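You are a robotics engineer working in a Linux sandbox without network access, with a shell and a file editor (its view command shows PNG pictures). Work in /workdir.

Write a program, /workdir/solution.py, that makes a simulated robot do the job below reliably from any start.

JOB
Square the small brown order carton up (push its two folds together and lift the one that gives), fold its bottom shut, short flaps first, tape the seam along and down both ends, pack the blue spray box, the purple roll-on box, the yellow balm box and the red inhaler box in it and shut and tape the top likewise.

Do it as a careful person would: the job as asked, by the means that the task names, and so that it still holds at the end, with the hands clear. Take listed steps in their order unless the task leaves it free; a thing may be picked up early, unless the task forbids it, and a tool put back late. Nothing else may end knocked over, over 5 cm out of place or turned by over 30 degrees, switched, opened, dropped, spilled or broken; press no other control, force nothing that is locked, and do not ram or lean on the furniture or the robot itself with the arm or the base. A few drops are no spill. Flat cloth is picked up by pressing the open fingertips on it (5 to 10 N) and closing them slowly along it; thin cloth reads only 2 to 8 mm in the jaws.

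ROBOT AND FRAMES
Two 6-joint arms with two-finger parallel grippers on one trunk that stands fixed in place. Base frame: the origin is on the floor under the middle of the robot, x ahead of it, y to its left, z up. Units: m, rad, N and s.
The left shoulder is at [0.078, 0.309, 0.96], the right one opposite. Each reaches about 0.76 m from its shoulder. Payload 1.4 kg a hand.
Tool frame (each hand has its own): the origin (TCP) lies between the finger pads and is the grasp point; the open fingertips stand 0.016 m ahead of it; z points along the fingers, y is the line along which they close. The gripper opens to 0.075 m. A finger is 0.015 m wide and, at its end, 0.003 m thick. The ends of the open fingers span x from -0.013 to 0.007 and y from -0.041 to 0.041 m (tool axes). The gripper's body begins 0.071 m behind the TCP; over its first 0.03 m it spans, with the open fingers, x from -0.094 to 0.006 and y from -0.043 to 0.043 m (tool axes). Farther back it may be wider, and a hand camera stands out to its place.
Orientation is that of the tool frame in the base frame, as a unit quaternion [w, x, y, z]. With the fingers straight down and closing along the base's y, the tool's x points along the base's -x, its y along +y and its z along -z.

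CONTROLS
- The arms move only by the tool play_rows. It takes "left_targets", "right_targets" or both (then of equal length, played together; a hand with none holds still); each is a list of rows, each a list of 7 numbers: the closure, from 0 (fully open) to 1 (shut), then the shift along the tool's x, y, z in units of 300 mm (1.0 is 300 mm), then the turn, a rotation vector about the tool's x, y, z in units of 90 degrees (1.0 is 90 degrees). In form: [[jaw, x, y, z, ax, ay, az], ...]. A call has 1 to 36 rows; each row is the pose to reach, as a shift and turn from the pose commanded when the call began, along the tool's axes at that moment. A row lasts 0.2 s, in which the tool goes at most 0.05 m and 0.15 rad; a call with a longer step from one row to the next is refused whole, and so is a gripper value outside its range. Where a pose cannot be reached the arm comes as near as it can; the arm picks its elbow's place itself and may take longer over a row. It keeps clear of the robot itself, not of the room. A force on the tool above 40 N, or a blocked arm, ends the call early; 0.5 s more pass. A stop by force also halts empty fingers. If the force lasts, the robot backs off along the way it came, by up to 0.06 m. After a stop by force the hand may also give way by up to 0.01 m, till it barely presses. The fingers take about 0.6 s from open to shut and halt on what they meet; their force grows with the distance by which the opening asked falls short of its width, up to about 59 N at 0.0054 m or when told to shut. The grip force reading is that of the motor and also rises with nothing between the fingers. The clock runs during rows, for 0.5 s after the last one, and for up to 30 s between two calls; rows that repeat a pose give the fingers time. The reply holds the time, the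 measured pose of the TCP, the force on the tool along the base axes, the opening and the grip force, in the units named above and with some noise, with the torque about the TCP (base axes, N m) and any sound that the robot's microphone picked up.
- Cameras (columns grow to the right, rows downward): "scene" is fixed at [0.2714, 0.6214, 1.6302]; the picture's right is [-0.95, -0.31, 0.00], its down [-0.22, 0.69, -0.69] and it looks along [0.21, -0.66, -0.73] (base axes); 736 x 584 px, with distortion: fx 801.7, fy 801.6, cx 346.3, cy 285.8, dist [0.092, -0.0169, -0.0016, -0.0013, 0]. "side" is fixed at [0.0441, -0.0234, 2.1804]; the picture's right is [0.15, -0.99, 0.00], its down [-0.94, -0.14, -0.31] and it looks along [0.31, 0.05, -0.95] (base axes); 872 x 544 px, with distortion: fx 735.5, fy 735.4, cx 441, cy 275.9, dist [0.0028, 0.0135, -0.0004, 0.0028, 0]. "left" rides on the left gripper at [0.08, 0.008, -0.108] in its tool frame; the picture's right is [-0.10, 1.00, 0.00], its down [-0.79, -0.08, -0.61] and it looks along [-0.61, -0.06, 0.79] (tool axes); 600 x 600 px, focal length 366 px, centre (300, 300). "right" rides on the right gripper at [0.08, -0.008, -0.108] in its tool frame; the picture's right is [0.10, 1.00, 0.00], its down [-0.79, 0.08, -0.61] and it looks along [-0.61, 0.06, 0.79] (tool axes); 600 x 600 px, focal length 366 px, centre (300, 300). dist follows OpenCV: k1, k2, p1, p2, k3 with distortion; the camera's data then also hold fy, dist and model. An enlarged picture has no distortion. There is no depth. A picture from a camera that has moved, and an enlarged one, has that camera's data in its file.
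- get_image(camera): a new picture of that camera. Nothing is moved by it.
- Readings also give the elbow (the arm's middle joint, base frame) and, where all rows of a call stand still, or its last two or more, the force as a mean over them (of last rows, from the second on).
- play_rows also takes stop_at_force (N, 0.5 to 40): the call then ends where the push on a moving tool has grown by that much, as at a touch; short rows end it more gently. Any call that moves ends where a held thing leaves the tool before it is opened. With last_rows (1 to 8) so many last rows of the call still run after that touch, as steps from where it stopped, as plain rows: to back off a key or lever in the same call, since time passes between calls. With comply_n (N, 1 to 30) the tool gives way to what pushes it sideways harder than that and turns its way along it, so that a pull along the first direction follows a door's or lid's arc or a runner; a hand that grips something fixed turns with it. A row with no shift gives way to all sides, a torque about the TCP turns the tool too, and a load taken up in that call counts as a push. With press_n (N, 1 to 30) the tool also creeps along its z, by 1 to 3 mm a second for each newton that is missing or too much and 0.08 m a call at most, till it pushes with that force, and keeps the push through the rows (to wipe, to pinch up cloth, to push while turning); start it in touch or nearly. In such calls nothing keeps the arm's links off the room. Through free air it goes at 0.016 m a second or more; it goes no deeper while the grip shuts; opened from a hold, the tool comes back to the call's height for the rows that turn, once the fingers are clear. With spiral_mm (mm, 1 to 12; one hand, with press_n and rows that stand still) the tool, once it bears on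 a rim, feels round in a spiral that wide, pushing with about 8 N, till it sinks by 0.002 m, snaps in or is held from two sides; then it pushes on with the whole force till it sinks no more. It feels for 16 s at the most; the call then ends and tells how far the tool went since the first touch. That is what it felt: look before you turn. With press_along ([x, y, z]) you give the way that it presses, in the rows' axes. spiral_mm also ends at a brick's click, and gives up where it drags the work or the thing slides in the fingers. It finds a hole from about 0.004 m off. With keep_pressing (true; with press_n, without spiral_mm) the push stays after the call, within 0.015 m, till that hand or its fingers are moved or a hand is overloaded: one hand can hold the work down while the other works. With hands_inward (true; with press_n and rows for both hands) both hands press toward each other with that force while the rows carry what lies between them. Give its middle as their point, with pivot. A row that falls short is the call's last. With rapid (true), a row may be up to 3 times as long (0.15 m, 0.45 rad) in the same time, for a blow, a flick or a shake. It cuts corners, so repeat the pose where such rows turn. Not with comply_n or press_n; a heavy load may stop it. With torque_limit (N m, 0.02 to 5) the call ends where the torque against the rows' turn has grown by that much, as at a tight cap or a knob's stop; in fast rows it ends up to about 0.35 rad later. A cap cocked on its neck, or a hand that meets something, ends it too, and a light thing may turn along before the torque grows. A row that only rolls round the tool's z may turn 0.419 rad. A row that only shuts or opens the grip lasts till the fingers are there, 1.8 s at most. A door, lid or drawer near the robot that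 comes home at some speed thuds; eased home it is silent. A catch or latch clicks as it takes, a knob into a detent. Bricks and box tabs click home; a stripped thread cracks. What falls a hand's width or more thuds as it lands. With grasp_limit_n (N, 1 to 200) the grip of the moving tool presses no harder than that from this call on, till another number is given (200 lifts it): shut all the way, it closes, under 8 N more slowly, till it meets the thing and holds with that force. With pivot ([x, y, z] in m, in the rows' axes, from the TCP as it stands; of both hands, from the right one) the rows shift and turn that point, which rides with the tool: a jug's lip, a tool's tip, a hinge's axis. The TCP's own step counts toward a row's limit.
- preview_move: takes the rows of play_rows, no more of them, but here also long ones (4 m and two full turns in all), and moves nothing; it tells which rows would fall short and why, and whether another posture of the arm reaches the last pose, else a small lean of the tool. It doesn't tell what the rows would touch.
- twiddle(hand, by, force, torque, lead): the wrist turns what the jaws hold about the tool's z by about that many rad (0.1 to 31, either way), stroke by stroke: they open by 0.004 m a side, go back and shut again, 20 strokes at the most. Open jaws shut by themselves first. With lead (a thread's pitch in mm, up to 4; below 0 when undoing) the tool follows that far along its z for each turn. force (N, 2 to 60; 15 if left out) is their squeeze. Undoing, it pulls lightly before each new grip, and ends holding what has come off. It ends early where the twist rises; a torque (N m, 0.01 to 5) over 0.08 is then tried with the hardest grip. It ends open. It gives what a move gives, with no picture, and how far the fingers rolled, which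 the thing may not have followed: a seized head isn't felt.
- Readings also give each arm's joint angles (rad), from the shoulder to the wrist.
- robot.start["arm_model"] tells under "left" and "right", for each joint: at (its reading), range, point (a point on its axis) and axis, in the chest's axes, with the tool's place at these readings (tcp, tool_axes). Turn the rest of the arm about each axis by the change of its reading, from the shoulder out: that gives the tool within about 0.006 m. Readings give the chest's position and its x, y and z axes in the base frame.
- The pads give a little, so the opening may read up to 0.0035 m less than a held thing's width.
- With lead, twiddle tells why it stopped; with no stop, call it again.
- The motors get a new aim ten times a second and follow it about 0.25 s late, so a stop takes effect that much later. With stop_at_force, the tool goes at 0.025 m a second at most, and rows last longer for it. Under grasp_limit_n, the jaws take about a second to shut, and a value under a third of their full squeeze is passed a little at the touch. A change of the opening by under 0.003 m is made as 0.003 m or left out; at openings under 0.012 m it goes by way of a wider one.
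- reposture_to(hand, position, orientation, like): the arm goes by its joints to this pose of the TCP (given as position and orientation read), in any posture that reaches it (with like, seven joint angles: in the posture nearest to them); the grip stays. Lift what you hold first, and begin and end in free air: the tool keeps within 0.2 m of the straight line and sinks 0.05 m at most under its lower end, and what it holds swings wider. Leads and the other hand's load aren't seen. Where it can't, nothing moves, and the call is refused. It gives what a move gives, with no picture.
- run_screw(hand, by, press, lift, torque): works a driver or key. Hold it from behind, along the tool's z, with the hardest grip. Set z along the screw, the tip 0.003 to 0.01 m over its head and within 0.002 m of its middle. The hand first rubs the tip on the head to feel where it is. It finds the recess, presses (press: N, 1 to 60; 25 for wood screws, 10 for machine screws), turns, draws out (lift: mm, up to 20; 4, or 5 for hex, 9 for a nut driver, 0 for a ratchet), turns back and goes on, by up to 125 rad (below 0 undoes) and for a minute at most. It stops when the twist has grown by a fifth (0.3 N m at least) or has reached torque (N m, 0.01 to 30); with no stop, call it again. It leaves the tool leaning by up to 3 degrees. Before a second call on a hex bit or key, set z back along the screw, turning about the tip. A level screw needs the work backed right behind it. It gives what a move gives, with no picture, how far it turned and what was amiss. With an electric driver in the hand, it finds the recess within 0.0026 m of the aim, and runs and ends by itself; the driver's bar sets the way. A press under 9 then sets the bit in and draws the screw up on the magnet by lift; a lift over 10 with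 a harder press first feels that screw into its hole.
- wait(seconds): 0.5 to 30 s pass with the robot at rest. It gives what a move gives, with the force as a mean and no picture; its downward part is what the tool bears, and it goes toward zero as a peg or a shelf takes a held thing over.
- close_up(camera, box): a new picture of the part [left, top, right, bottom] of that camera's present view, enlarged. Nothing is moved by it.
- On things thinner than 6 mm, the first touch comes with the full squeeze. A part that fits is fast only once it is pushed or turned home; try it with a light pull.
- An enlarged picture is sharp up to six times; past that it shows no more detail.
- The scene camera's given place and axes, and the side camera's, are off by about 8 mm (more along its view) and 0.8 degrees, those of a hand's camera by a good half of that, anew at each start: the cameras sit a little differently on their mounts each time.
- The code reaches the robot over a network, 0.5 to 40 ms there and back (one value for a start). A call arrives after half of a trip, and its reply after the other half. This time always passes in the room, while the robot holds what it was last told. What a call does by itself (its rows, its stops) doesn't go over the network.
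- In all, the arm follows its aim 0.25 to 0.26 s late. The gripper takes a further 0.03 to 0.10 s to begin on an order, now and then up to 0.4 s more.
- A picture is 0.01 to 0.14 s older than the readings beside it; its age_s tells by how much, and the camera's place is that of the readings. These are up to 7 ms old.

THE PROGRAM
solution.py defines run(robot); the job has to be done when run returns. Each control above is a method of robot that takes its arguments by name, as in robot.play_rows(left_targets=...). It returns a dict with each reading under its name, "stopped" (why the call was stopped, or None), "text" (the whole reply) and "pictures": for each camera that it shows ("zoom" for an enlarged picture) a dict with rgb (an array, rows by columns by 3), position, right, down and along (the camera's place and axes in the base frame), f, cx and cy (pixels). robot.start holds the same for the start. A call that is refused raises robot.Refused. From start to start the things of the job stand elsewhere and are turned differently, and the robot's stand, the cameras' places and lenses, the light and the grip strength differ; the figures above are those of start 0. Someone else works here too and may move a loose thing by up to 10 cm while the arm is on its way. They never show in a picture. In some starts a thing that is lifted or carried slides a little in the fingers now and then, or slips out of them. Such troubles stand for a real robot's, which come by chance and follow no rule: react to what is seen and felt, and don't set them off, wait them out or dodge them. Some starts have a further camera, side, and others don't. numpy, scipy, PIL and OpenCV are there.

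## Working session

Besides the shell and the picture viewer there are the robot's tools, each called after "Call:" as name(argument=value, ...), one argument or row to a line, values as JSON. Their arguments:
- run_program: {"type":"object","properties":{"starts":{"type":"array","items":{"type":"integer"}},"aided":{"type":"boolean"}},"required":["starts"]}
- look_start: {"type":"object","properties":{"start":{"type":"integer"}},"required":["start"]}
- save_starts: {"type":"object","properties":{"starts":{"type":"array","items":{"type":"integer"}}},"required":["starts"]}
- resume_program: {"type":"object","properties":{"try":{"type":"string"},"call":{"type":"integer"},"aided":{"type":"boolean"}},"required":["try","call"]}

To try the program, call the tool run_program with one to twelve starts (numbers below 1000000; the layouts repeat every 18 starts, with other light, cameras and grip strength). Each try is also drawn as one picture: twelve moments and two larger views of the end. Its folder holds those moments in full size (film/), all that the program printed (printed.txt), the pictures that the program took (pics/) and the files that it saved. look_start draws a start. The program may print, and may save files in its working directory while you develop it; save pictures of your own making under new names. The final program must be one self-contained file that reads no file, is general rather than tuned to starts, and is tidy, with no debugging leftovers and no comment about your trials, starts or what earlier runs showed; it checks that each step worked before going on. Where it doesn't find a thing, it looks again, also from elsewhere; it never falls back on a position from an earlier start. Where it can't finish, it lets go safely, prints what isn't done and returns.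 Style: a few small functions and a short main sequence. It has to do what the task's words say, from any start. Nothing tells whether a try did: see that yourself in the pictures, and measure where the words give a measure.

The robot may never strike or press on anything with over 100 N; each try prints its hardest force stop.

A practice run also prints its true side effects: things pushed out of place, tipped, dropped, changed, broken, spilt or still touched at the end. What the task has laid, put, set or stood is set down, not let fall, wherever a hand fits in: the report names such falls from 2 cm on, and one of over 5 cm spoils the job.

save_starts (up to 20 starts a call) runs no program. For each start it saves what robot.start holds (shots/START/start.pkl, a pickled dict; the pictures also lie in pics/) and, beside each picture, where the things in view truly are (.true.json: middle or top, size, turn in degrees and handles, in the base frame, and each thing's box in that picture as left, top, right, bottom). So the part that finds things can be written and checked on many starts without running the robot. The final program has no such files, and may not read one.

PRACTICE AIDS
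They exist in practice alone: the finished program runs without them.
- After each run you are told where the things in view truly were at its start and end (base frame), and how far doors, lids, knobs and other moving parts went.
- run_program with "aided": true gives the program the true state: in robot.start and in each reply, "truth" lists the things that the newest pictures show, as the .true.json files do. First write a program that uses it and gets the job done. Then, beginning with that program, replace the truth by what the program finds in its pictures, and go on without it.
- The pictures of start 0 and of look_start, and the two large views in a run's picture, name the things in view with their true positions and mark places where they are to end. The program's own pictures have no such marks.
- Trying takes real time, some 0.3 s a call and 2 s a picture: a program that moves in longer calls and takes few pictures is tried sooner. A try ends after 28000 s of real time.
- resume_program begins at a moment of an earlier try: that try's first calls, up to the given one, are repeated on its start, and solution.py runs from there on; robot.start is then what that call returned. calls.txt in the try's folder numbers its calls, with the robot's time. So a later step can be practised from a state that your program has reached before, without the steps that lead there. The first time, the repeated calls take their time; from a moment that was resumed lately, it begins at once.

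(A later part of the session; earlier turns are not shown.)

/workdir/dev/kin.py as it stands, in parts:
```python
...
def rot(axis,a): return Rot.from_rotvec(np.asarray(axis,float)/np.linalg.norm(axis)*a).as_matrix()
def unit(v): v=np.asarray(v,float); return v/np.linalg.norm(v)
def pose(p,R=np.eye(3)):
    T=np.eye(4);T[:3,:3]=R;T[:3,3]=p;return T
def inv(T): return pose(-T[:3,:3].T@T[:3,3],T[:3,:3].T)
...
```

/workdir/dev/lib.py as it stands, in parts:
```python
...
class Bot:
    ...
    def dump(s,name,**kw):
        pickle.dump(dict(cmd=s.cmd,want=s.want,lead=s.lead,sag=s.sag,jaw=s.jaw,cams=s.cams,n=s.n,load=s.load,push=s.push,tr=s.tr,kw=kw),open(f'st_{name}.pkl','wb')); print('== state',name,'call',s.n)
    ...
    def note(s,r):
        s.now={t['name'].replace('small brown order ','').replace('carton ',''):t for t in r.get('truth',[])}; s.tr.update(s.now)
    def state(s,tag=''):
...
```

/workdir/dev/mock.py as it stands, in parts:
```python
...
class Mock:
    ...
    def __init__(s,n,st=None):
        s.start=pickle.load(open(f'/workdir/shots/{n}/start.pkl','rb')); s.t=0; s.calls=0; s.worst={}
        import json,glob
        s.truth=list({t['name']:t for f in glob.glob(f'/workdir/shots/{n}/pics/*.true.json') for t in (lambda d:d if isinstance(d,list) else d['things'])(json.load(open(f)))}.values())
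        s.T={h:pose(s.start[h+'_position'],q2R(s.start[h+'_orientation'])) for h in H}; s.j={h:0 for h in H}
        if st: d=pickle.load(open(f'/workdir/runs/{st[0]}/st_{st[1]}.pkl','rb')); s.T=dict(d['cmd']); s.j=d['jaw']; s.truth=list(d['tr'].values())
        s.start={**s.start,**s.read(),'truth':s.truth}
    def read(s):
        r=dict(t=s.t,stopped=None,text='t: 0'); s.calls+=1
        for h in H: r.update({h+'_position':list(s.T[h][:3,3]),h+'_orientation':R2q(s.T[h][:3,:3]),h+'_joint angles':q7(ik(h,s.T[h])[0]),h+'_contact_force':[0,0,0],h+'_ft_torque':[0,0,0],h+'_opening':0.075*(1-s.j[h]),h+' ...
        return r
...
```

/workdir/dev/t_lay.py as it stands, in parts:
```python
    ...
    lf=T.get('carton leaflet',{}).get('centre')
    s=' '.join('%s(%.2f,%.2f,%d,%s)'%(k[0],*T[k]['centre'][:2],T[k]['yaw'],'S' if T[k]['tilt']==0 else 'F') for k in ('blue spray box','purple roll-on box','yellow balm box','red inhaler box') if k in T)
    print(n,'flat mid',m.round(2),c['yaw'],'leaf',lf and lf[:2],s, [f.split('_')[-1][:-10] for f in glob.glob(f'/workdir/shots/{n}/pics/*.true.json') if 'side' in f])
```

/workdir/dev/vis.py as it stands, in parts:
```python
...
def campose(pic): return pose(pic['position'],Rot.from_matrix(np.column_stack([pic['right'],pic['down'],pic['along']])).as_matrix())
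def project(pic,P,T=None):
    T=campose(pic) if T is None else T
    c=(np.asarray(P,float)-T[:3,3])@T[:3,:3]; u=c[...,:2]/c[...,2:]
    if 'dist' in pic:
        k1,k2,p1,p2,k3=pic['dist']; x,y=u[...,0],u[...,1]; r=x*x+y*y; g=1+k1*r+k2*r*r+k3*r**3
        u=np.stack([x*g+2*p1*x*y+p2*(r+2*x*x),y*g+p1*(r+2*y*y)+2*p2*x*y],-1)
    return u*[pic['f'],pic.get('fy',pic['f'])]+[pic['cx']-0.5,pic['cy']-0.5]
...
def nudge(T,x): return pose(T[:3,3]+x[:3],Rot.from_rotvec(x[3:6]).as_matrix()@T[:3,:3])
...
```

```bash
cd /workdir
cat > dev/fit.py <<'E'
from kin import *
from vis import *
import itertools
rad=np.radians
TABLE=0.74; LONG,WIDE,THICK,FLAP,SLOT=0.2,0.15,0.0035,0.076,0.003; WALL=(0.106,0.098)
def panels(T,fold,flaps):
    """12 panels: centres, axes, half sizes. flaps[0] at +z end, flaps[1] at -z end; wall order -y,+x,+y,-x"""
    sides=[LONG*X,WIDE*np.array([np.cos(fold),np.sin(fold),0])]; C=[];R=[];S=[]
    for k in range(4):
        s=1 if k<2 else -1; e=s*unit(sides[k%2]); out=np.cross(e,Z); mid=s*sides[1-k%2]/2*(1 if k%2 else -1)+out*THICK/2; w=np.linalg.norm(sides[k%2])/2; h=WALL[k%2]/2
        C.append(mid); R.append(np.column_stack([e,Z,out])); S.append([w,h,THICK/2])
        for end,z in enumerate((Z,-Z)):
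            a=flaps[end][k]; v=z*np.cos(a)-out*np.sin(a)
            C.append(mid+z*h+v*FLAP/2); R.append(np.column_stack([e,v,np.cross(e,v)])); S.append([w-SLOT,FLAP/2,THICK/2])
    return np.array(C)@T[:3,:3].T+T[:3,3],T[:3,:3]@np.array(R),np.array(S)
def flat(x,y,yaw,fold=rad(2)):
    u=rot(Z,yaw)@X
    return pose([x,y,TABLE+THICK+WIDE*np.sin(fold)/2],np.column_stack([u,Z,np.cross(u,Z)]))
def edge_samples(S,step=0.006):
    K=[];P=[];A=[]
    for k,s in enumerate(S):
        for ax in range(3):
            n=int(2*s[ax]/step)
            for sg in itertools.product((-1,1),repeat=2):
                if n<2: continue
                p=np.tile(np.insert(sg,ax,0)*s,(n,1)); p[:,ax]=((np.arange(n)+0.5)/n*2-1)*s[ax]*0.96; K+=[k]*n; P.append(p); A+=[ax]*n
    return np.array(K),np.concatenate(P),np.array(A)
def place(M,K,P): return M[0][K]+np.einsum('nij,nj->ni',M[1][K],P)
def hits(M,o,d):
    """distance along rays d from o to the first panel (inf where none)"""
    O=np.einsum('kji,kj->ki',M[1],o-M[0]); D=np.einsum('kji,nj->nki',M[1],d); D=np.where(abs(D)<1e-9,1e-9,D)
    a,b=(-M[2]-O)/D,(M[2]-O)/D; near=np.minimum(a,b).max(2); far=np.maximum(a,b).min(2)
    return np.where((near<far)&(far>0),near,np.inf).min(1)
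def outline(M,pic,T,step=0.006):
    K,P,A=edge_samples(M[2],step); W=place(M,K,P); o=T[:3,3]; v=W-o; n=np.cross(M[1][K,:,A],v); n/=np.linalg.norm(n,axis=1)[:,None]+1e-12
    n*=np.sign(((W-M[0][K])*n).sum(1))[:,None]; u=project(pic,W,T); h,w=pic['rgb'].shape[:2]
    ok=(v@T[:3,2]>0.03)&(u>4).all(1)&(u[:,0]<w-5)&(u[:,1]<h-5); K,P,W,v,n,u=(a[ok] for a in (K,P,W,v,n,u))
    ok=np.isinf(hits(M,o,v+n*0.0002))&np.isinf(hits(M,o,v+n*3*np.linalg.norm(v,axis=1)[:,None]/pic['f'])); K,P,W,n,u,A=K[ok],P[ok],W[ok],n[ok],u[ok],None
    m=n@T[:3,:2]; return K,P,u,m/np.linalg.norm(m,axis=1)[:,None]
def smooth(pic):
    if '_im' not in pic: pic['_im']=cv2.GaussianBlur(pic['rgb'].astype(np.float32),(0,0),0.7)
    return pic['_im']
def ramp(x,a,b): return np.clip((x-a)/(b-a),0,1)
def brown(c):
    r,g,b=np.moveaxis(c,-1,0)+6; rg=(r-g)/(r+g); gb=(g-b)/(g+b)
    return ramp(rg,0.02,0.06)*ramp(rg,0.30,0.24)*ramp(gb,0.05,0.11)*ramp(gb,0.48,0.38)*ramp(r,30,45)
def seek(pic,u,n,reach,colour=brown):
    """offset along n (px) of the nearest clear step out of the colour; nan where none"""
    s=np.arange(-reach-4,reach+4.1,0.5); g=(u[:,None]+s[None,:,None]*n[:,None]).astype(np.float32)
    c=cv2.remap(smooth(pic),g[...,0],g[...,1],cv2.INTER_LINEAR,borderMode=cv2.BORDER_REPLICATE); f=colour(c); cs=np.cumsum(f,1)
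    i=np.arange(8,len(s)-8); step=(2*cs[:,i]-cs[:,i-7]-cs[:,i+7])/7; k=(step*(1-0.4*abs(s[i])/reach)).argmax(1); r=np.arange(len(u)); j=i[k]
    win=c[r[:,None],j[:,None]+np.arange(-7,8)]; ci,co=win[:,:3].mean(1),win[:,-3:].mean(1); d=ci-co; d-=0.8*d.mean(1)[:,None]
    al=np.clip(np.einsum('nkc,nc->nk',win-co[:,None],d)/(((ci-co)*d).sum(1)[:,None]+1e-6),-0.1,1.1)
    grey=(co.max(1)<75)&(np.ptp(co,axis=1)<0.17*co.max(1)+3)
    return np.where((step[r,k]>0.6)&~grey,s[j]-3.75+al.sum(1)*0.5,np.nan)
def fit(model,x0,sigma,pics,reaches=(24,12,6,3,3),colour=brown,info=None):
    """model(x) -> (panels, camera poses)"""
    x=np.array(x0,float)
    for reach in reaches:
        M,Ts=model(x); obs=[]; total=0
        for pic,T in zip(pics,Ts):
            K,P,u,n=outline(M,pic,T); off=seek(pic,u,n,reach,colour) if len(u) else np.zeros(0); ok=~np.isnan(off); total+=len(u); obs.append((K[ok],P[ok],u[ok]+off[ok,None]*n[ok],n[ok]))
        def res(x):
            M,Ts=model(x); return np.concatenate([((project(pic,place(M,K,P),T)-u)*n).sum(1) for pic,T,(K,P,u,n) in zip(pics,Ts,obs)])
        for _ in range(4):
            r=res(x); J=np.column_stack([(res(x+1e-3*e)-r)/1e-3 for e in np.diag(sigma)]); w=1/(1+(r/(reach/4))**2)/max(reach/2,1.5)**2
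            x=x-sigma*np.linalg.solve(J.T@(J*w[:,None])+np.eye(len(x)),J.T@(w*r)+(x-x0)/sigma)
    r=res(x)
    if info is not None: info.update(r=r,total=total,cov=np.linalg.inv(J.T@(J*w[:,None])+np.eye(len(x)))*np.outer(sigma,sigma),obs=obs)
    return x,(abs(r)<1.5).sum()/max(total,1)
def draw(pic,M,T,im=None,col=(255,0,0)):
    im=pic['rgb'][...,::-1].copy() if im is None else im
    for p in outline(M,pic,T,0.003)[2]: cv2.circle(im,(int(round(p[0])),int(round(p[1]))),1,col,-1)
    return im
E
cat > dev/c2.py <<'E'
from fit import *; import pickle,sys
np.set_printoptions(precision=2,suppress=True,linewidth=200)
for run in sys.argv[1:]:
    d=pickle.load(open(f'/workdir/runs/{run}/D.pkl','rb')); k=d['k']; u=rot(Z,rad(k['yaw']))@X; c=np.array(k['centre'])+0.075*u
    M=panels(flat(c[0],c[1],rad(k['yaw'])),rad(2),np.zeros((2,4))); ims=[]; out=[]
    for e in d['D']:
        pic=e['pic']; T0=campose(pic); info={}
        x,sc=fit(lambda x:(M,[nudge(T0,x)]),np.zeros(6),np.array([.015]*3+[.08]*3),[pic],(45,30,20,12,6,3,3),info=info); T=nudge(T0,x)
        out.append(dict(h=e['h'],q=e['q'],q0=e['q0'],at=e['at'],T0=T0,T=T,cov=info['cov'],score=sc,n=len(info['r']),cmd=e['cmd']))
        if len(out)%4==0: print(e['h'],e['q'],x[:3]*1000,np.degrees(x[3:]),'sc %.2f n %d med %.2f'%(sc,len(info['r']),np.median(abs(info['r']))),np.sqrt(np.diag(info['cov']))[:3]*1000)
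        ims.append(cv2.resize(draw(pic,M,T,draw(pic,M,T0,col=(0,0,255))),(400,400),interpolation=cv2.INTER_AREA))
    pickle.dump(out,open(f'/workdir/runs/{run}/P.pkl','wb')); print(np.array([o['score'] for o in out]))
ims=ims[::6][:8]; cv2.imwrite('/workdir/v/a.png',np.vstack([np.hstack(ims[:4]),np.hstack(ims[4:8])]))
E
cd dev; time python3 c2.py 058_start4 058_start3
```

```text
left [0.95 0.83 0.88 1.21 2.02 0.01] [-4.81 -1.6  -5.23] [ 0.9  -0.33 -0.58] sc 0.70 n 142 med 0.12 [0.86 0.98 2.13]
left [0.61 1.02 0.65 1.26 1.21 0.36] [-2.69 -1.21 -0.46] [ 0.71 -0.89 -0.73] sc 0.72 n 143 med 0.12 [1.06 0.85 2.09]
left [1.23 0.83 1.07 0.83 2.01 1.97] [-2.86 -0.07 -8.19] [ 1.9  -0.39 -0.76] sc 0.65 n 133 med 0.16 [0.87 2.01 1.68]
left [0.65 0.57 1.55 0.41 1.06 1.76] [ 0.33 -3.12 -3.69] [ 1.62 -0.78  0.13] sc 0.86 n 169 med 0.11 [1.   1.52 1.06]
right [0.21 0.34 1.53 1.21 1.51 0.45] [-2.25  5.7  -0.12] [ 1.45 -2.02 -3.33] sc 0.85 n 167 med 0.09 [0.7  2.12 0.69]
right [-0.39  0.55  1.72  0.96  0.66  1.47] [-2.84 -8.76  0.26] [ 0.38 -0.45 -2.18] sc 0.78 n 155 med 0.10 [1.48 1.1  0.83]
right [-0.16  0.74  1.18  1.32  0.97  1.45] [  1.4  -11.11   0.4 ] [ 0.32 -0.94 -2.8 ] sc 0.70 n 141 med 0.15 [1.79 2.74 0.72]
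right [0.05 0.12 2.08 0.57 1.2  1.96] [-0.23 -9.32  6.79] [ 1.24 -1.15 -2.77] sc 0.79 n 155 med 0.12 [1.31 1.6  0.65]
right [ 0.03  0.28  1.8   0.85  1.54 -0.92] [-11.43   1.2    0.78] [ 1.4  -1.62 -3.26] sc 0.71 n 167 med 0.20 [1.28 0.73 2.03]
right [ 0.54  0.58  1.17  1.32  2.13 -1.47] [-16.8   -4.21  -1.73] [ 2.58 -2.74 -2.64] sc 0.78 n 152 med 0.09 [2.57 2.59 0.45]
right [ 0.24 -0.01  1.84  0.87  1.59 -1.92] [-13.72  -6.9    0.94] [ 2.44 -1.22 -2.64] sc 0.95 n 160 med 0.11 [2.45 1.86 1.45]
[0.77 0.85 0.78 0.7  0.72 0.78 0.77 0.72 0.73 0.82 0.61 0.65 0.9  0.61 0.69 0.86 0.83 0.85 0.86 0.85 0.84 0.71 0.62 0.78 0.57 0.88 0.88 0.7  0.82 0.6  0.81 0.79 0.77 0.86 0.88 0.71 0.71 0.9  0.84
 0.78 0.54 0.69 0.84 0.95 0.85 0.86 0.74]
left [ 0.95  0.57  1.3   0.98  1.45 -0.03] [-1.93 -3.23  0.31] [-0.21 -1.41  0.41] sc 0.85 n 169 med 0.15 [0.82 0.93 1.59]
left [ 0.87  0.67  1.28  0.84  1.45 -0.96] [-2.58 -6.02  4.73] [-0.57 -0.9  -0.57] sc 0.67 n 140 med 0.17 [1.62 0.63 0.71]
left [ 0.68  0.68  1.21  0.91  1.35 -1.71] [-4.47 -2.72  8.29] [-0.28 -1.82  0.25] sc 0.69 n 164 med 0.37 [2.91 1.36 1.7 ]
left [ 1.01  0.18  2.21 -0.02  1.77 -1.58] [-7.81 -3.3   7.82] [-0.19 -0.96  0.13] sc 0.76 n 169 med 0.13 [1.6  0.92 1.57]
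left [1.25 0.68 1.11 1.27 2.07 0.36] [-3.09 -1.49 -1.49] [-0.9  -1.23  0.01] sc 0.70 n 141 med 0.10 [0.82 1.71 1.58]
left [1.13 0.89 0.84 1.07 1.49 1.97] [-9.87  4.15 -7.11] [-0.34 -1.15 -0.  ] sc 0.61 n 121 med 0.15 [4.38 1.85 5.38]
left [0.6  0.7  1.59 0.63 0.61 1.66] [-7.02  2.87 -3.49] [ 0.51 -1.58  0.13] sc 0.55 n 139 med 0.08 [1.32 1.66 1.74]
right [ 0.19  0.47  1.42  1.44  1.67 -0.68] [11.18 -7.92 -4.16] [2.34 2.62 3.82] sc 0.85 n 162 med 0.24 [2.42 1.73 0.69]
right [ 0.73  0.46  1.58  1.42  2.14 -0.69] [14.08 -3.5   0.49] [-1.31  4.58  3.49] sc 0.81 n 159 med 0.17 [2.   1.94 0.35]
right [ 0.28 -0.58  2.25  1.    1.61 -1.89] [12.67  4.46 -7.5 ] [-1.72  1.79  4.51] sc 0.96 n 163 med 0.24 [2.72 1.62 0.91]
right [0.17 0.69 1.4  1.42 1.44 0.33] [ 1.1  -6.87  2.19] [2.52 1.19 4.32] sc 0.82 n 159 med 0.23 [1.02 1.11 0.25]
right [ 0.21 -0.2   2.12  1.15  1.51  0.45] [-2.22 -4.44 -1.97] [0.33 1.45 4.53] sc 0.75 n 156 med 0.15 [1.27 2.46 1.41]
right [-0.39 -0.1   2.24  1.06  0.92  1.75] [-1.75  8.32  0.77] [ 1.04 -1.88  3.55] sc 0.89 n 174 med 0.16 [1.92 1.58 0.42]
right [-0.03  0.45  1.73  1.19  1.13  1.28] [-2.3  -1.24  3.5 ] [ 2.48 -0.93  3.39] sc 0.69 n 138 med 0.19 [1.58 1.25 0.3 ]
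[0.72 0.76 0.9  0.85 0.91 0.77 0.85 0.67 0.82 0.81 0.69 0.69 0.82 0.65 0.74 0.76 0.76 0.86 0.83 0.7  0.73 0.64 0.84 0.61 0.67 0.74 0.71 0.55 0.46 0.8  0.64 0.85 0.72 0.7  0.86 0.81 0.86 0.73 0.88
 0.96 0.83 0.65 0.84 0.82 0.79 0.81 0.77 0.75 0.71 0.93 0.9  0.89 0.57 0.83 0.68 0.69 0.8  0.88 0.75]
real	0m19.888s
user	0m19.581s
sys	0m0.466s
```

View /workdir/v/a.png

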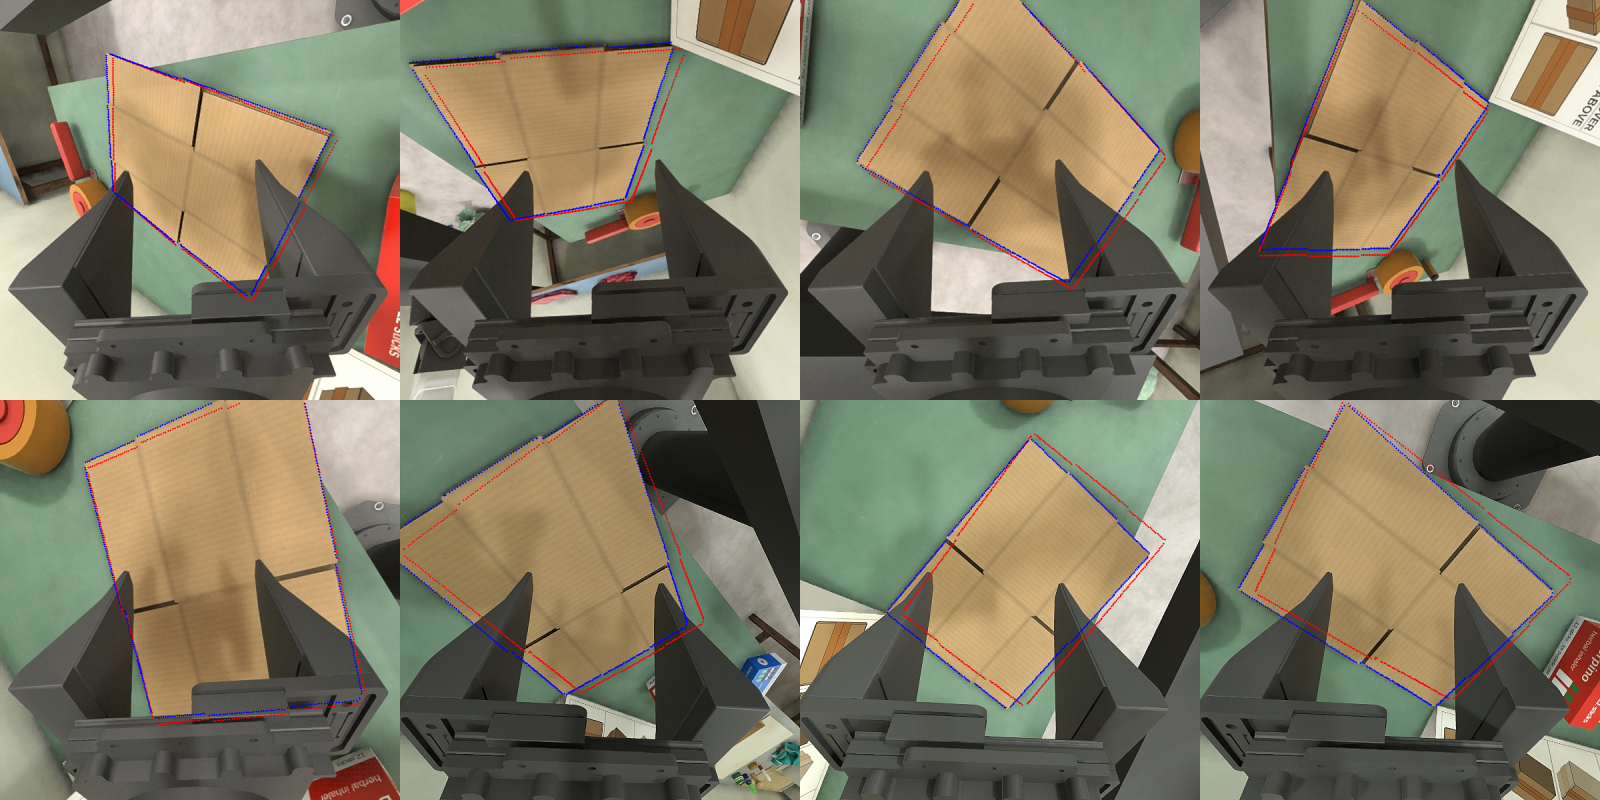

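```bash
cd /workdir/dev; cat > c3.py <<'E'
from fit import *; from col import frames; import pickle,sys
np.set_printoptions(precision=2,suppress=True,linewidth=200)
def grav(h,q):
    # rough gravity torque per joint
    def U(q):
        T,P=fk(h,q,True); return 9.81*(1.0*(P[0]+P[1])[2]/2+1.0*(P[1][2]+P[2][2])/2+0.45*(P[2]+P[3])[2]/2+0.75*(T@[-0.04,0,-0.1,1])[2])
    return np.array([(U(q+1e-4*e)-U(q))/1e-4 for e in np.eye(6)])
runs=['058_start3','058_start4']; D=[]
for i,r in enumerate(runs):
    for o in pickle.load(open(f'/workdir/runs/{r}/P.pkl','rb')):
        o['i']=i; o['a']=2*i+(o['h']=='right'); o['g']=grav(o['h'],o['q']); o['W']=np.linalg.cholesky(np.linalg.inv(o['cov']*0.3**2+np.diag([0.0004**2]*3+[0.001**2]*3))).T
        o['F']=fk(o['h'],o['q']); o['J']=jac(o['h'],o['q']); D.append(o)
print('fk vs read',np.abs([np.r_[(o['F'][:3,3]-o['at'][:3,3])*1000,np.degrees(rv(o['F'][:3,:3]@o['at'][:3,:3].T))] for o in D]).max(0))
def sk(v): return np.cross(np.eye(3),v)
def solve(feats,verbose=True):
    cols={}; rows=[]
    for o in D:
        p=o['T0'][:3,3]; y=np.r_[o['T'][:3,3]-p,rv(o['T'][:3,:3]@o['T0'][:3,:3].T)]; J=o['J'].copy(); J[:3]+=np.cross(J[3:].T,p-o['F'][:3,3]).T; R=o['at'][:3,:3]; f={}
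        for j in range(6):
            f[('off',o['a'],j)]=J[:,j]*0.03
            if 'flex' in feats: f[('flex',0,j)]=-J[:,j]*o['g'][j]*0.01
            if 'flexa' in feats: f[('flexa',o['a'],j)]=-J[:,j]*o['g'][j]*0.01
            if 'play' in feats: f[('play',0,j)]=-J[:,j]*np.tanh(o['g'][j]/0.1)*0.01
            if 'dir' in feats: f[('dir',0,j)]=-J[:,j]*np.sign(o['q'][j]-o['q0'][j])*0.01
            if 'gain' in feats: f[('gain',o['a'],j)]=J[:,j]*(o['q'][j]-[0,0.3,1.5,1,1.57,0][j])*0.01
            if 'sin' in feats: f[('sin',o['a'],j)]=J[:,j]*np.sin(o['q'][j])*0.01; f[('cos',o['a'],j)]=J[:,j]*np.cos(o['q'][j])*0.01
        for j in range(3):
            f[('camp',o['a'],j)]=np.r_[R[:,j],0,0,0]*0.003; f[('camr',o['a'],j)]=np.r_[0,0,0,R[:,j]]*0.006
            if 'base' in feats: f[('basep',o['a'],j)]=np.r_[np.eye(3)[j],0,0,0]*0.003; f[('baser',o['a'],j)]=np.r_[np.cross(np.eye(3)[j],p-[0.06,0.3*(1-2*(o['a']%2)),0.96]),np.eye(3)[j]]*0.01
        f[('obj',o['i'],0)]=np.r_[X,0,0,0]*0.0005; f[('obj',o['i'],1)]=np.r_[Y,0,0,0]*0.0005; f[('obj',o['i'],2)]=np.r_[np.cross(Z,p-[0.44,-0.17,0]),Z]*0.004; f[('tab',0,0)]=np.r_[Z,0,0,0]*0.001
        for k in f: cols.setdefault(k,len(cols))
        rows.append((f,y,o['W']))
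    A=np.zeros((len(D),6,len(cols)))
    for a,(f,y,W) in zip(A,rows):
        for k,v in f.items(): a[:,cols[k]]=v
    Yv=np.array([r[1] for r in rows]); W=np.array([r[2] for r in rows]); w=np.ones(len(D))
    for _ in range(6):
        B=(W@A*w[:,None,None]).reshape(-1,len(cols)); x=np.linalg.solve(B.T@B+np.eye(len(cols)),B.T@(np.einsum('nij,nj->ni',W,Yv)*w[:,None]).ravel()); e=Yv-A@x; chi=np.linalg.norm(np.einsum('nij,nj->ni',W,e),axis=1)/6**.5; w=1/np.sqrt(1+(chi/2)**2)
    et=np.array([v[:3]+np.cross(v[3:],o['at'][:3,3]-o['T0'][:3,3]) for v,o in zip(e,D)])
    print(feats,'chi med %.2f'%np.median(chi),'tcp rms',np.sqrt((et**2).mean(0))*1000,'rot',np.degrees(np.sqrt((e[:,3:]**2).mean(0))))
    if verbose:
        sc=dict(off=np.degrees(.03),flex=10,flexa=10,play=np.degrees(.01),dir=np.degrees(.01),gain=1,camp=3,camr=np.degrees(.006),basep=3,baser=np.degrees(.01),obj=1,tab=1,sin=.573,cos=.573)
        for n,a in sorted({k[:2] for k in cols}): print('   ',n,a,np.array([x[cols[(n,a,j)]] for j in range(6) if (n,a,j) in cols])*sc[n])
    return e
if __name__=='__main__':
    for f in ((),('flex',),('play',),('dir',),('gain',),('base',),('sin',),('flex','play','dir'),('flexa',),('flex','play','dir','gain'),('flex','play','dir','base')): solve(f,False)
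    solve(('flex','play','dir'))
E
python3 c3.py
```

```text
fk vs read [0.7  1.03 1.11 0.18 0.2  0.17]
() chi med 3.64 tcp rms [1.8  1.91 1.84] rot [0.36 0.39 0.35]
('flex',) chi med 3.27 tcp rms [1.71 1.91 1.76] rot [0.36 0.37 0.35]
('play',) chi med 3.37 tcp rms [1.75 1.91 1.8 ] rot [0.36 0.36 0.35]
('dir',) chi med 2.78 tcp rms [1.72 1.84 1.75] rot [0.33 0.31 0.25]
('gain',) chi med 3.25 tcp rms [1.44 1.79 1.63] rot [0.35 0.36 0.34]
('base',) chi med 2.86 tcp rms [1.35 1.72 1.13] rot [0.33 0.37 0.35]
('sin',) chi med 3.22 tcp rms [1.42 1.74 1.58] rot [0.34 0.35 0.34]
('flex', 'play', 'dir') chi med 2.75 tcp rms [1.64 1.81 1.62] rot [0.33 0.3  0.25]
('flexa',) chi med 3.25 tcp rms [1.67 1.97 1.61] rot [0.36 0.38 0.35]
('flex', 'play', 'dir', 'gain') chi med 2.40 tcp rms [1.43 1.72 1.39] rot [0.32 0.3  0.25]
('flex', 'play', 'dir', 'base') chi med 1.96 tcp rms [1.22 1.61 0.95] rot [0.29 0.28 0.23]
('flex', 'play', 'dir') chi med 2.75 tcp rms [1.64 1.81 1.62] rot [0.33 0.3  0.25]
    camp 0 [-1.93  4.26 -6.41]
    camp 1 [1.81 1.78 6.02]
    camp 2 [ 0.91 -3.57 -2.47]
    camp 3 [-0.91  1.89 -5.85]
    camr 0 [-0.05 -0.21 -0.18]
    camr 1 [-0.18 -0.05 -0.22]
    camr 2 [ 0.1  -0.67  0.11]
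    camr 3 [-0.21 -0.22  0.06]
    dir 0 [0.08 0.1  0.05 0.17 0.2  0.26]
    flex 0 [ -0.     0.53   2.87   1.48 -13.25   0.39]
    obj 0 [6.76 8.8  3.06]
    obj 1 [-8.98 -2.57 -0.47]
    off 0 [ 1.26 -0.2   0.08 -1.65  0.93  0.14]
    off 1 [-0.79  0.07 -1.47  2.7  -1.05 -4.41]
    off 2 [-0.21  0.74 -1.58  0.69  0.57 -0.69]
    off 3 [-0.26 -0.97  0.89 -2.72 -0.64  2.65]
    play 0 [-0.   -0.04 -0.23  0.1   0.09  0.25]
    tab 0 [-2.36]
```

```bash
cd /workdir
cat > dev/lay.py <<'E'
from fit import *; import json,glob,pickle
OFF={0:(0,-.05),1:(0,-.1),2:(-.1,-.05),7:(-.1,-.05),3:(-.1,0),5:(-.1,0),4:(0,0),6:(0,0),10:(0,0),15:(0,0),9:(-.1,-.15),11:(-.05,-.1),12:(-.05,-.1),13:(0,-.15),14:(-.05,-.05),16:(-.05,-.05),17:(-.05,-.05)}
def truth(n):
    return {t['name'].replace('small brown order ','').replace('carton ',''):t for f in glob.glob(f'/workdir/shots/{n}/pics/*.true.json') for t in (lambda d:d if isinstance(d,list) else d['things'])(json.load(open(f)))}
def rect(c,yaw,a,b): return np.array(c)[:2]+np.array([[a,b],[-a,b],[-a,-b],[a,-b]])/2@rot(Z,rad(yaw))[:2,:2].T
if __name__=='__main__':
  ims=[]
  for n in range(18):
    t=truth(n); im=np.full((330,480,3),255,np.uint8); px=lambda P:np.round(np.c_[(0.5-np.asarray(P)[:,1])*370,(0.9-np.asarray(P)[:,0])*370]).astype(np.int32)
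    if n in OFF: o=np.array(OFF[n]); cv2.fillPoly(im,[px(np.array([[.325,-.62],[.84,-.62],[.84,.345],[.325,.345]])+o)],(200,230,200)); cv2.fillPoly(im,[px(np.array([[.642,-.09],[.835,-.09],[.835,.33],[.642,.33]])+o)],(180,180,180)); cv2.fillPoly(im,[px(rect(np.array([.549,-.521])+o,10,.307,.125))],(0,100,255))
    else: print({k:(v['centre'],v['yaw']) for k,v in t.items() if k in('leaflet','red tape gun','brown gift tray')})
    for g in np.arange(-0.7,0.9,0.1): cv2.polylines(im,[px([[g,-1],[g,1]]),px([[-1,g],[1,g]])],0,(150,150,150) if abs(g)<0.01 or abs(g-.4)<.01 else (225,225,225))
    k=t['carton']; c=np.array(k['centre'])+0.075*rot(Z,rad(k['yaw']))@X; cv2.fillPoly(im,[px(rect(c,k['yaw'],.35,.256))],(110,160,200))
    for name,col in (('blue spray box',(255,80,0)),('purple roll-on box',(160,0,130)),('yellow balm box',(0,210,230)),('red inhaler box',(0,0,230))):
        if name in t: b=t[name]; cv2.fillPoly(im,[px(rect(b['centre'],b['yaw'],.128,.082 if b['centre'][2]<.77 else .035))],col)
    cv2.fillPoly(im,[px(rect([0.05,0],0,.24,.8))],(90,90,90))
    for y in (.3,-.3): cv2.circle(im,tuple(px([[.06,y]])[0]),int(.5*370),(255,150,150))
    cv2.putText(im,str(n),(5,25),0,0.9,(0,0,0),2); ims.append(im)
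  cv2.imwrite('/workdir/v/a.png',np.vstack([np.hstack((ims+[im*0]*2)[i:i+4]) for i in range(0,20,4)]))
E
cd dev; python3 lay.py
```

```text
Traceback (most recent call last):
  File "/workdir/dev/lay.py", line 13, in <module>
    k=t['carton']; c=np.array(k['centre'])+0.075*rot(Z,rad(k['yaw']))@X; cv2.fillPoly(im,[px(rect(c,k['yaw'],.35,.256))],(110,160,200))
      ~^^^^^^^^^^
KeyError: 'carton'
```

View /workdir/v/a.png

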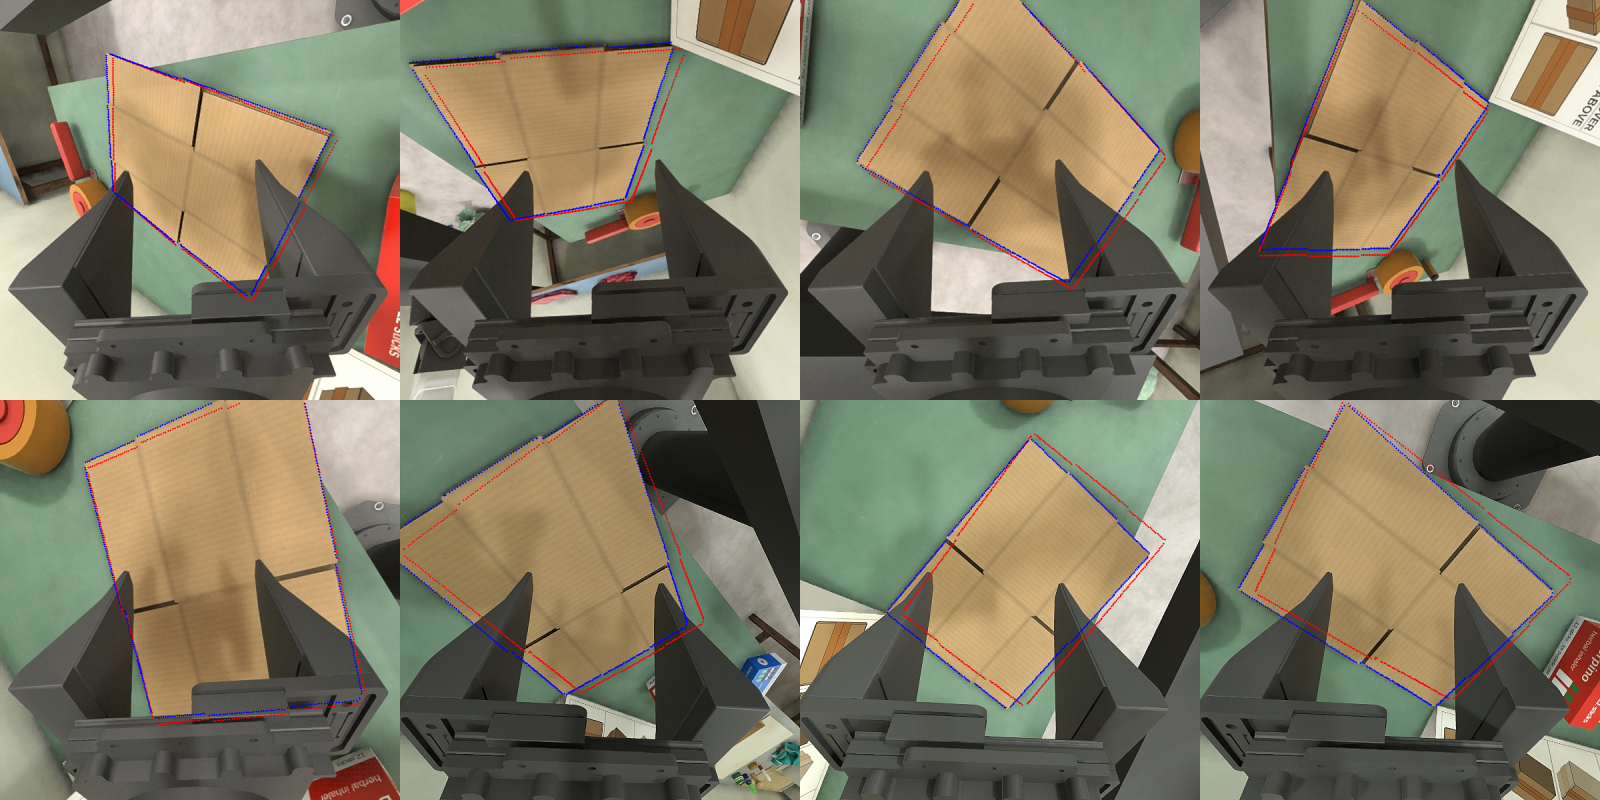

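```bash
cd /workdir/runs; for r in 010 011 013 026 036; do echo "=== $r"; sed -n '/^def run/,$p' ${r}_start3/solution.py | sed '/^if __name__/,$d'; done
```

```text
=== 010
def run(robot):
    b=Bot(robot); b.note(robot.start)
    r=b.tr['red inhaler box']; G=pose(np.array(r['centre'])+0.015*Z-0.02*X,down(rad(r['yaw'])))
    b.jmove(left=shift(G,0.1*Z),right=pose([0.3,-0.35,0.95],down())); b.go(left=G,v=0.02); b.show('pre'); b.go(jl=1,grasp_limit_n=25); b.show('grip')
    b.go(left=shift(G,0.08*Z),v=0.015); b.show('lift'); print(wrench(b,'left'))
    P=pose([0.43,0.285,0.775+0.056],down(rad(50)))
    b.go(left=[shift(P,0.06*Z),P],v=0.02); b.go(jl=0); b.go(left=shift(P,0.08*Z)); b.go(jl=1,jr=1,grasp_limit_n=200)
    c=b.tr['carton']; a=rad(c['yaw']); u=np.array([np.cos(a),np.sin(a),0]); w=np.cross(Z,u); A=np.array(c['centre'])-0.1*u; A[2]=0.74
    RL=rot(w,rad(-30))@down(a+np.pi/2,rad(15)); RR=rot(w,rad(30))@down(a+np.pi/2)
    L0=tip(A-0.015*u,RL); R0=tip(A+0.365*u,RR)
    b.jmove(left=shift(L0,0.15*Z),right=shift(R0,0.12*Z))
    b.go(left=shift(L0,0.02*Z),right=shift(R0,0.02*Z),v=0.02)
    d=touch(b,H)
    L0=shift(L0,Z*(b.at('left')[2,3]-L0[2,3])); R0=shift(R0,Z*(b.at('right')[2,3]-R0[2,3]))
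    b.dump('touched',L0=L0,R0=R0,A=A,u=u,w=w)
    for hl,hr in [(-0.002,0.005),(-0.002,0.008),(0.0,0.003)]:
        b.go(left=shift(L0,0.015*Z),right=shift(R0,0.015*Z),v=0.01)
        b.go(left=shift(L0,hl*Z),right=shift(R0,hr*Z),v=0.003); b.show(('set',hl,hr))
        for d in (0.02,0.04,0.06):
            b.go(left=shift(L0,hl*Z+d*u),right=shift(R0,hr*Z-d*u),v=0.005); b.show(d)
        b.pic('side'); b.state()
        b.go(right=shift(b.want['right'],0.03*Z),v=0.005); b.show('lift'); b.pic('side'); b.state()
        if b.now.get('left wall',{}).get('now',0)>6: break
        b.go(right=shift(b.want['right'],-0.03*Z),v=0.005)
        b.go(left=shift(L0,hl*Z),right=shift(R0,hr*Z),v=0.01)
    b.dump('x')
=== 011
def run(robot):
    b=Bot(robot); k=b.restore('010_start3','touched'); L0,R0,A,u,w=[k[n] for n in 'L0 R0 A u w'.split()]
    for i,(hl,hr) in enumerate([(0.000,0.006)]):
        b.go(left=shift(L0,0.015*Z),right=shift(R0,0.015*Z),v=0.01)
        b.go(left=shift(L0,hl*Z),right=shift(R0,hr*Z),v=0.003); b.show(('set',hl,hr))
        for d in (0.02,0.04,0.06,0.08,0.10,0.12):
            b.go(left=shift(L0,hl*Z+d*u),right=shift(R0,hr*Z-d*u),v=0.005); b.show(d)
            if d==0.02: tipshot(b,'left','l0'); tipshot(b,'right','r0'); b.zoom('side',A+0.35*u,0.03,'s0')
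            if d>0.07: b.pic('side'); b.state()
        tipshot(b,'left','l1'); tipshot(b,'right','r1'); b.zoom('side',A+0.35*u,0.03,'s1')
        b.go(right=shift(b.want['right'],0.03*Z),v=0.005); b.show('lift'); b.pic('side'); b.state()
    b.dump('x')
=== 013
def run(robot):
    b=Bot(robot); k=b.restore('010_start3','touched'); L0,R0,A,u,w=[k[n] for n in 'L0 R0 A u w'.split()]
    b.restore('012_start3','x')
    b.go(left=shift(L0,0.005*u),right=shift(b.want['right'],0.02*u-0.01*Z),v=0.005); b.pic('side'); b.state()
    for i in range(4):
        b.go(right=shift(b.want['right'],0.02*u),v=0.005); b.show(i); b.pic('side'); b.state()
    b.call('wait',seconds=10); b.pic('side'); b.state()
    b.dump('x')
=== 026
def run(robot):
    b=Bot(robot); b.restore('019_start3','y')
    c=np.array([0.406,-0.142,0.7435]); u=rot(Z,rad(-109))@X; w=np.cross(Z,u); a=rad(-109)
    R=aim(w*np.sin(rad(35))-Z*np.cos(rad(35)),x=-u); p=c-0.119*w-0.06*u
    b.go(left=shift(b.want['left'],0.1*Z-0.06*u)); b.jmove(left=tip(p-0.05*w+0.09*Z-0.03*u,R)); b.go(left=[tip(p-0.02*w+0.03*Z,R),tip(p+0.008*Z,R)],v=0.01); b.go(left=tip(p-0.016*Z,R),v=0.004); b.show('pin'); b.pic('side','a'); b.state()
    def P(th,r=0.11): return c+0.1*u+r*(np.cos(rad(th))*u+np.sin(rad(th))*Z)
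    def V(th,t,out=0.005):
        return tip(P(th,0.122)+0.02*w+out*(np.sin(rad(th))*u-np.cos(rad(th))*Z),rot(w,rad(t))@down(a+np.pi/2,rad(10)))
    b.go(right=V(75,30,0.04))
    for th,t in ((75,30),(100,30),(120,30),(130,30),(140,30)):
        b.go(right=V(th,t),v=0.005); b.show(th); b.pic('side'); b.state()
    b.dump('x')
    b.call('wait',seconds=20)
    b.pic('side','b'); b.state()
    b.go(right=[V(th,30) for th in (130,120,110,100,90,80,70)],v=0.01); b.go(right=V(70,30,0.05)); b.pic('side'); b.state()
    b.call('wait',seconds=10); b.pic('side'); b.state()
    b.dump('y')
=== 036
def run(robot):
    b=Bot(robot); b.restore('026_start3','y'); u=yawv(yaw); w=np.cross(Z,u)
    T=b.want['left']; b.go(left=[shift(T,0.03*Z),shift(T,0.05*Z-0.03*w),shift(T,0.1*Z-0.04*w),shift(T,0.22*Z-0.02*w)],right=shift(b.want['right'],0.12*u+0.08*Z),v=0.015)
    b.jmove(left=pre[0],jaws={'left':0.0}); b.go(left=pre[1:]); b.show('pre',['left']); b.pic('left','l')
    b.go(left=ins,v=0.008); b.show('in',['left']); b.pic('side','b'); b.state()
    b.go(jl=1.0); b.show('shut',['left']); b.pic('side'); b.state()
    for T in turn: b.go(left=T,v=0.015); b.show('',['left']); b.pic('side'); b.state()
    b.go(left=K(goal,-55,90)@G(),v=0.005); b.show('down',['left']); b.pic('side','d'); b.state()
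    b.go(jl=0.4); T=b.want['left']; b.go(left=shift(T,-0.05*T[:3,2]+0.04*Z),v=0.01); b.pic('scene'); b.state(); print({k:v['centre'] for k,v in b.now.items() if 'wall' in k})
    b.dump('y')
```

```bash
cd /workdir/dev; python3 - <<'E'
s=open('lay.py').read()
s=s.replace("""def truth(n):
    return {""","""def truth(n):
    t=truth0(n)
    if 'carton' not in t:
        k=t['back wall']; t['carton']=dict(centre=np.array(k['centre'])-0.15*rot(Z,rad(t['right wall']['yaw']))@X,yaw=t['right wall']['yaw']); print(n,'made',t['right wall'],k)
    return t
def truth0(n):
    return {""")
open('lay.py','w').write(s)
E
python3 lay.py | cut -c1-400; sed -n '1,/^def run/p' ../runs/036_start3/solution.py; sed -n '/^def run/,$p' ../runs/012_start3/solution.py
```

```text
import sys; sys.path.insert(0,'/workdir/dev')
from ops import *
c=np.array([0.414,-0.142,0.8185]); yaw=-104
def K(p,yaw,th=0): return pose(p,rot(Z,rad(yaw))@rot(X,rad(-th)))
def G(depth=0.038,pitch=0,dz=0,g=38):
    z=Y*np.cos(rad(g))+X*np.sin(rad(g)); R=aim(z*np.cos(rad(pitch))-Z*np.sin(rad(pitch)),x=np.cross(Z,z))
    return pose(np.array([0.01,-0.129+0.038,0.0765+dz])+(depth-0.038)*z,R)
K0=K(c,yaw); goal=np.array([0.41,-0.09,0.869])
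pre=[K0@G(0.0,20,0.10),K0@G(-0.035,20,0.07),K0@G(-0.035,18,0.018)]; ins=[K0@G(0.0,14,0.012),K0@G(0.038,12,0.008)]
turn=[K(c+0.035*Z,yaw,12)@G(),K((0.39,-0.11,0.895),-90,30)@G(),K((0.39,-0.09,0.91),-70,60)@G(),K(goal+0.02*Z,-55,90)@G()]
def run(robot):
def run(robot):
    b=Bot(robot); k=b.restore('010_start3','touched'); L0,R0,A,u,w=[k[n] for n in 'L0 R0 A u w'.split()]
    b.restore('011_start3','x')
    print(A,u,w,L0,R0)
    t0=(R0@[0,0,0.016,1])[:3]
    for th,push,lp in [(14,0.10,0.11),(20,0.07,0.08),(30,0.05,0.06),(45,0.04,0.04),(60,0.03,0.03),(75,0.02,0.03),(90,0.015,0.03)]:
        a=rad(th); d=-0.15*(1-np.cos(a))*u+0.15*np.sin(a)*Z
        b.go(left=shift(L0,lp*u),right=shift(R0,d-push*u),v=0.008); b.show(th); b.pic('side'); b.state()
    b.dump('x')Traceback (most recent call last):
  File "/workdir/dev/lay.py", line 14, in <module>
    t=truth(n); im=np.full((330,480,3),255,np.uint8); px=lambda P:np.round(np.c_[(0.5-np.asarray(P)[:,1])*370,(0.9-np.asarray(P)[:,0])*370]).astype(np.int32)
  File "/workdir/dev/lay.py", line 6, in truth
    k=t['back wall']; t['carton']=dict(centre=np.array(k['centre'])-0.15*rot(Z,rad(t['right wall']['yaw']))@X,yaw=t['right wall']['yaw']); print(n,'made',t['right wall'],k)
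                                                                                   ~~~~~~~~~~~~~~~^^^^^^^
KeyError: 'yaw'
```

View /workdir/v/a.png

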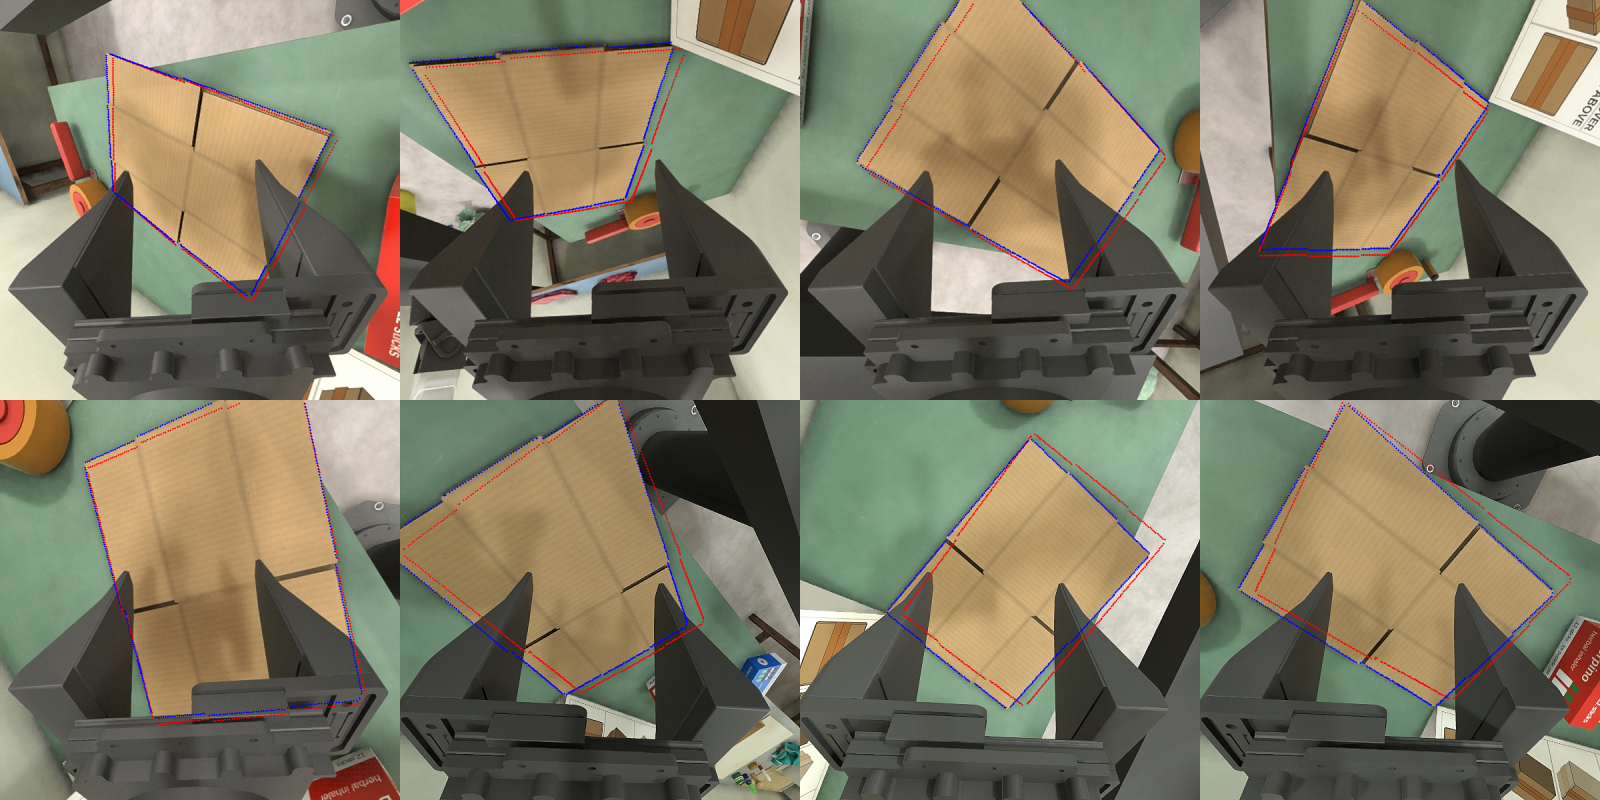

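```bash
cd /workdir/dev; python3 - <<'E'
s=open('lay.py').read()
a=s.index("        k=t['back wall']"); b=s.index("    return t\n")
s=s[:a]+"""        v=np.array(t['back wall']['centre'])-t['back bottom flap']['centre']; u=unit(np.cross(v*[1,1,0],Z)); t['carton']=dict(centre=np.array(t['back wall']['centre'])-0.15*u,yaw=np.degrees(np.arctan2(u[1],u[0])))
"""+s[b:]
open('lay.py','w').write(s)
E
python3 lay.py | cut -c1-400
```

```text
{'leaflet': ([0.678, -0.233, 0.873], -135.0), 'red tape gun': ([0.09, -0.545, 0.769], -35.0)}
```

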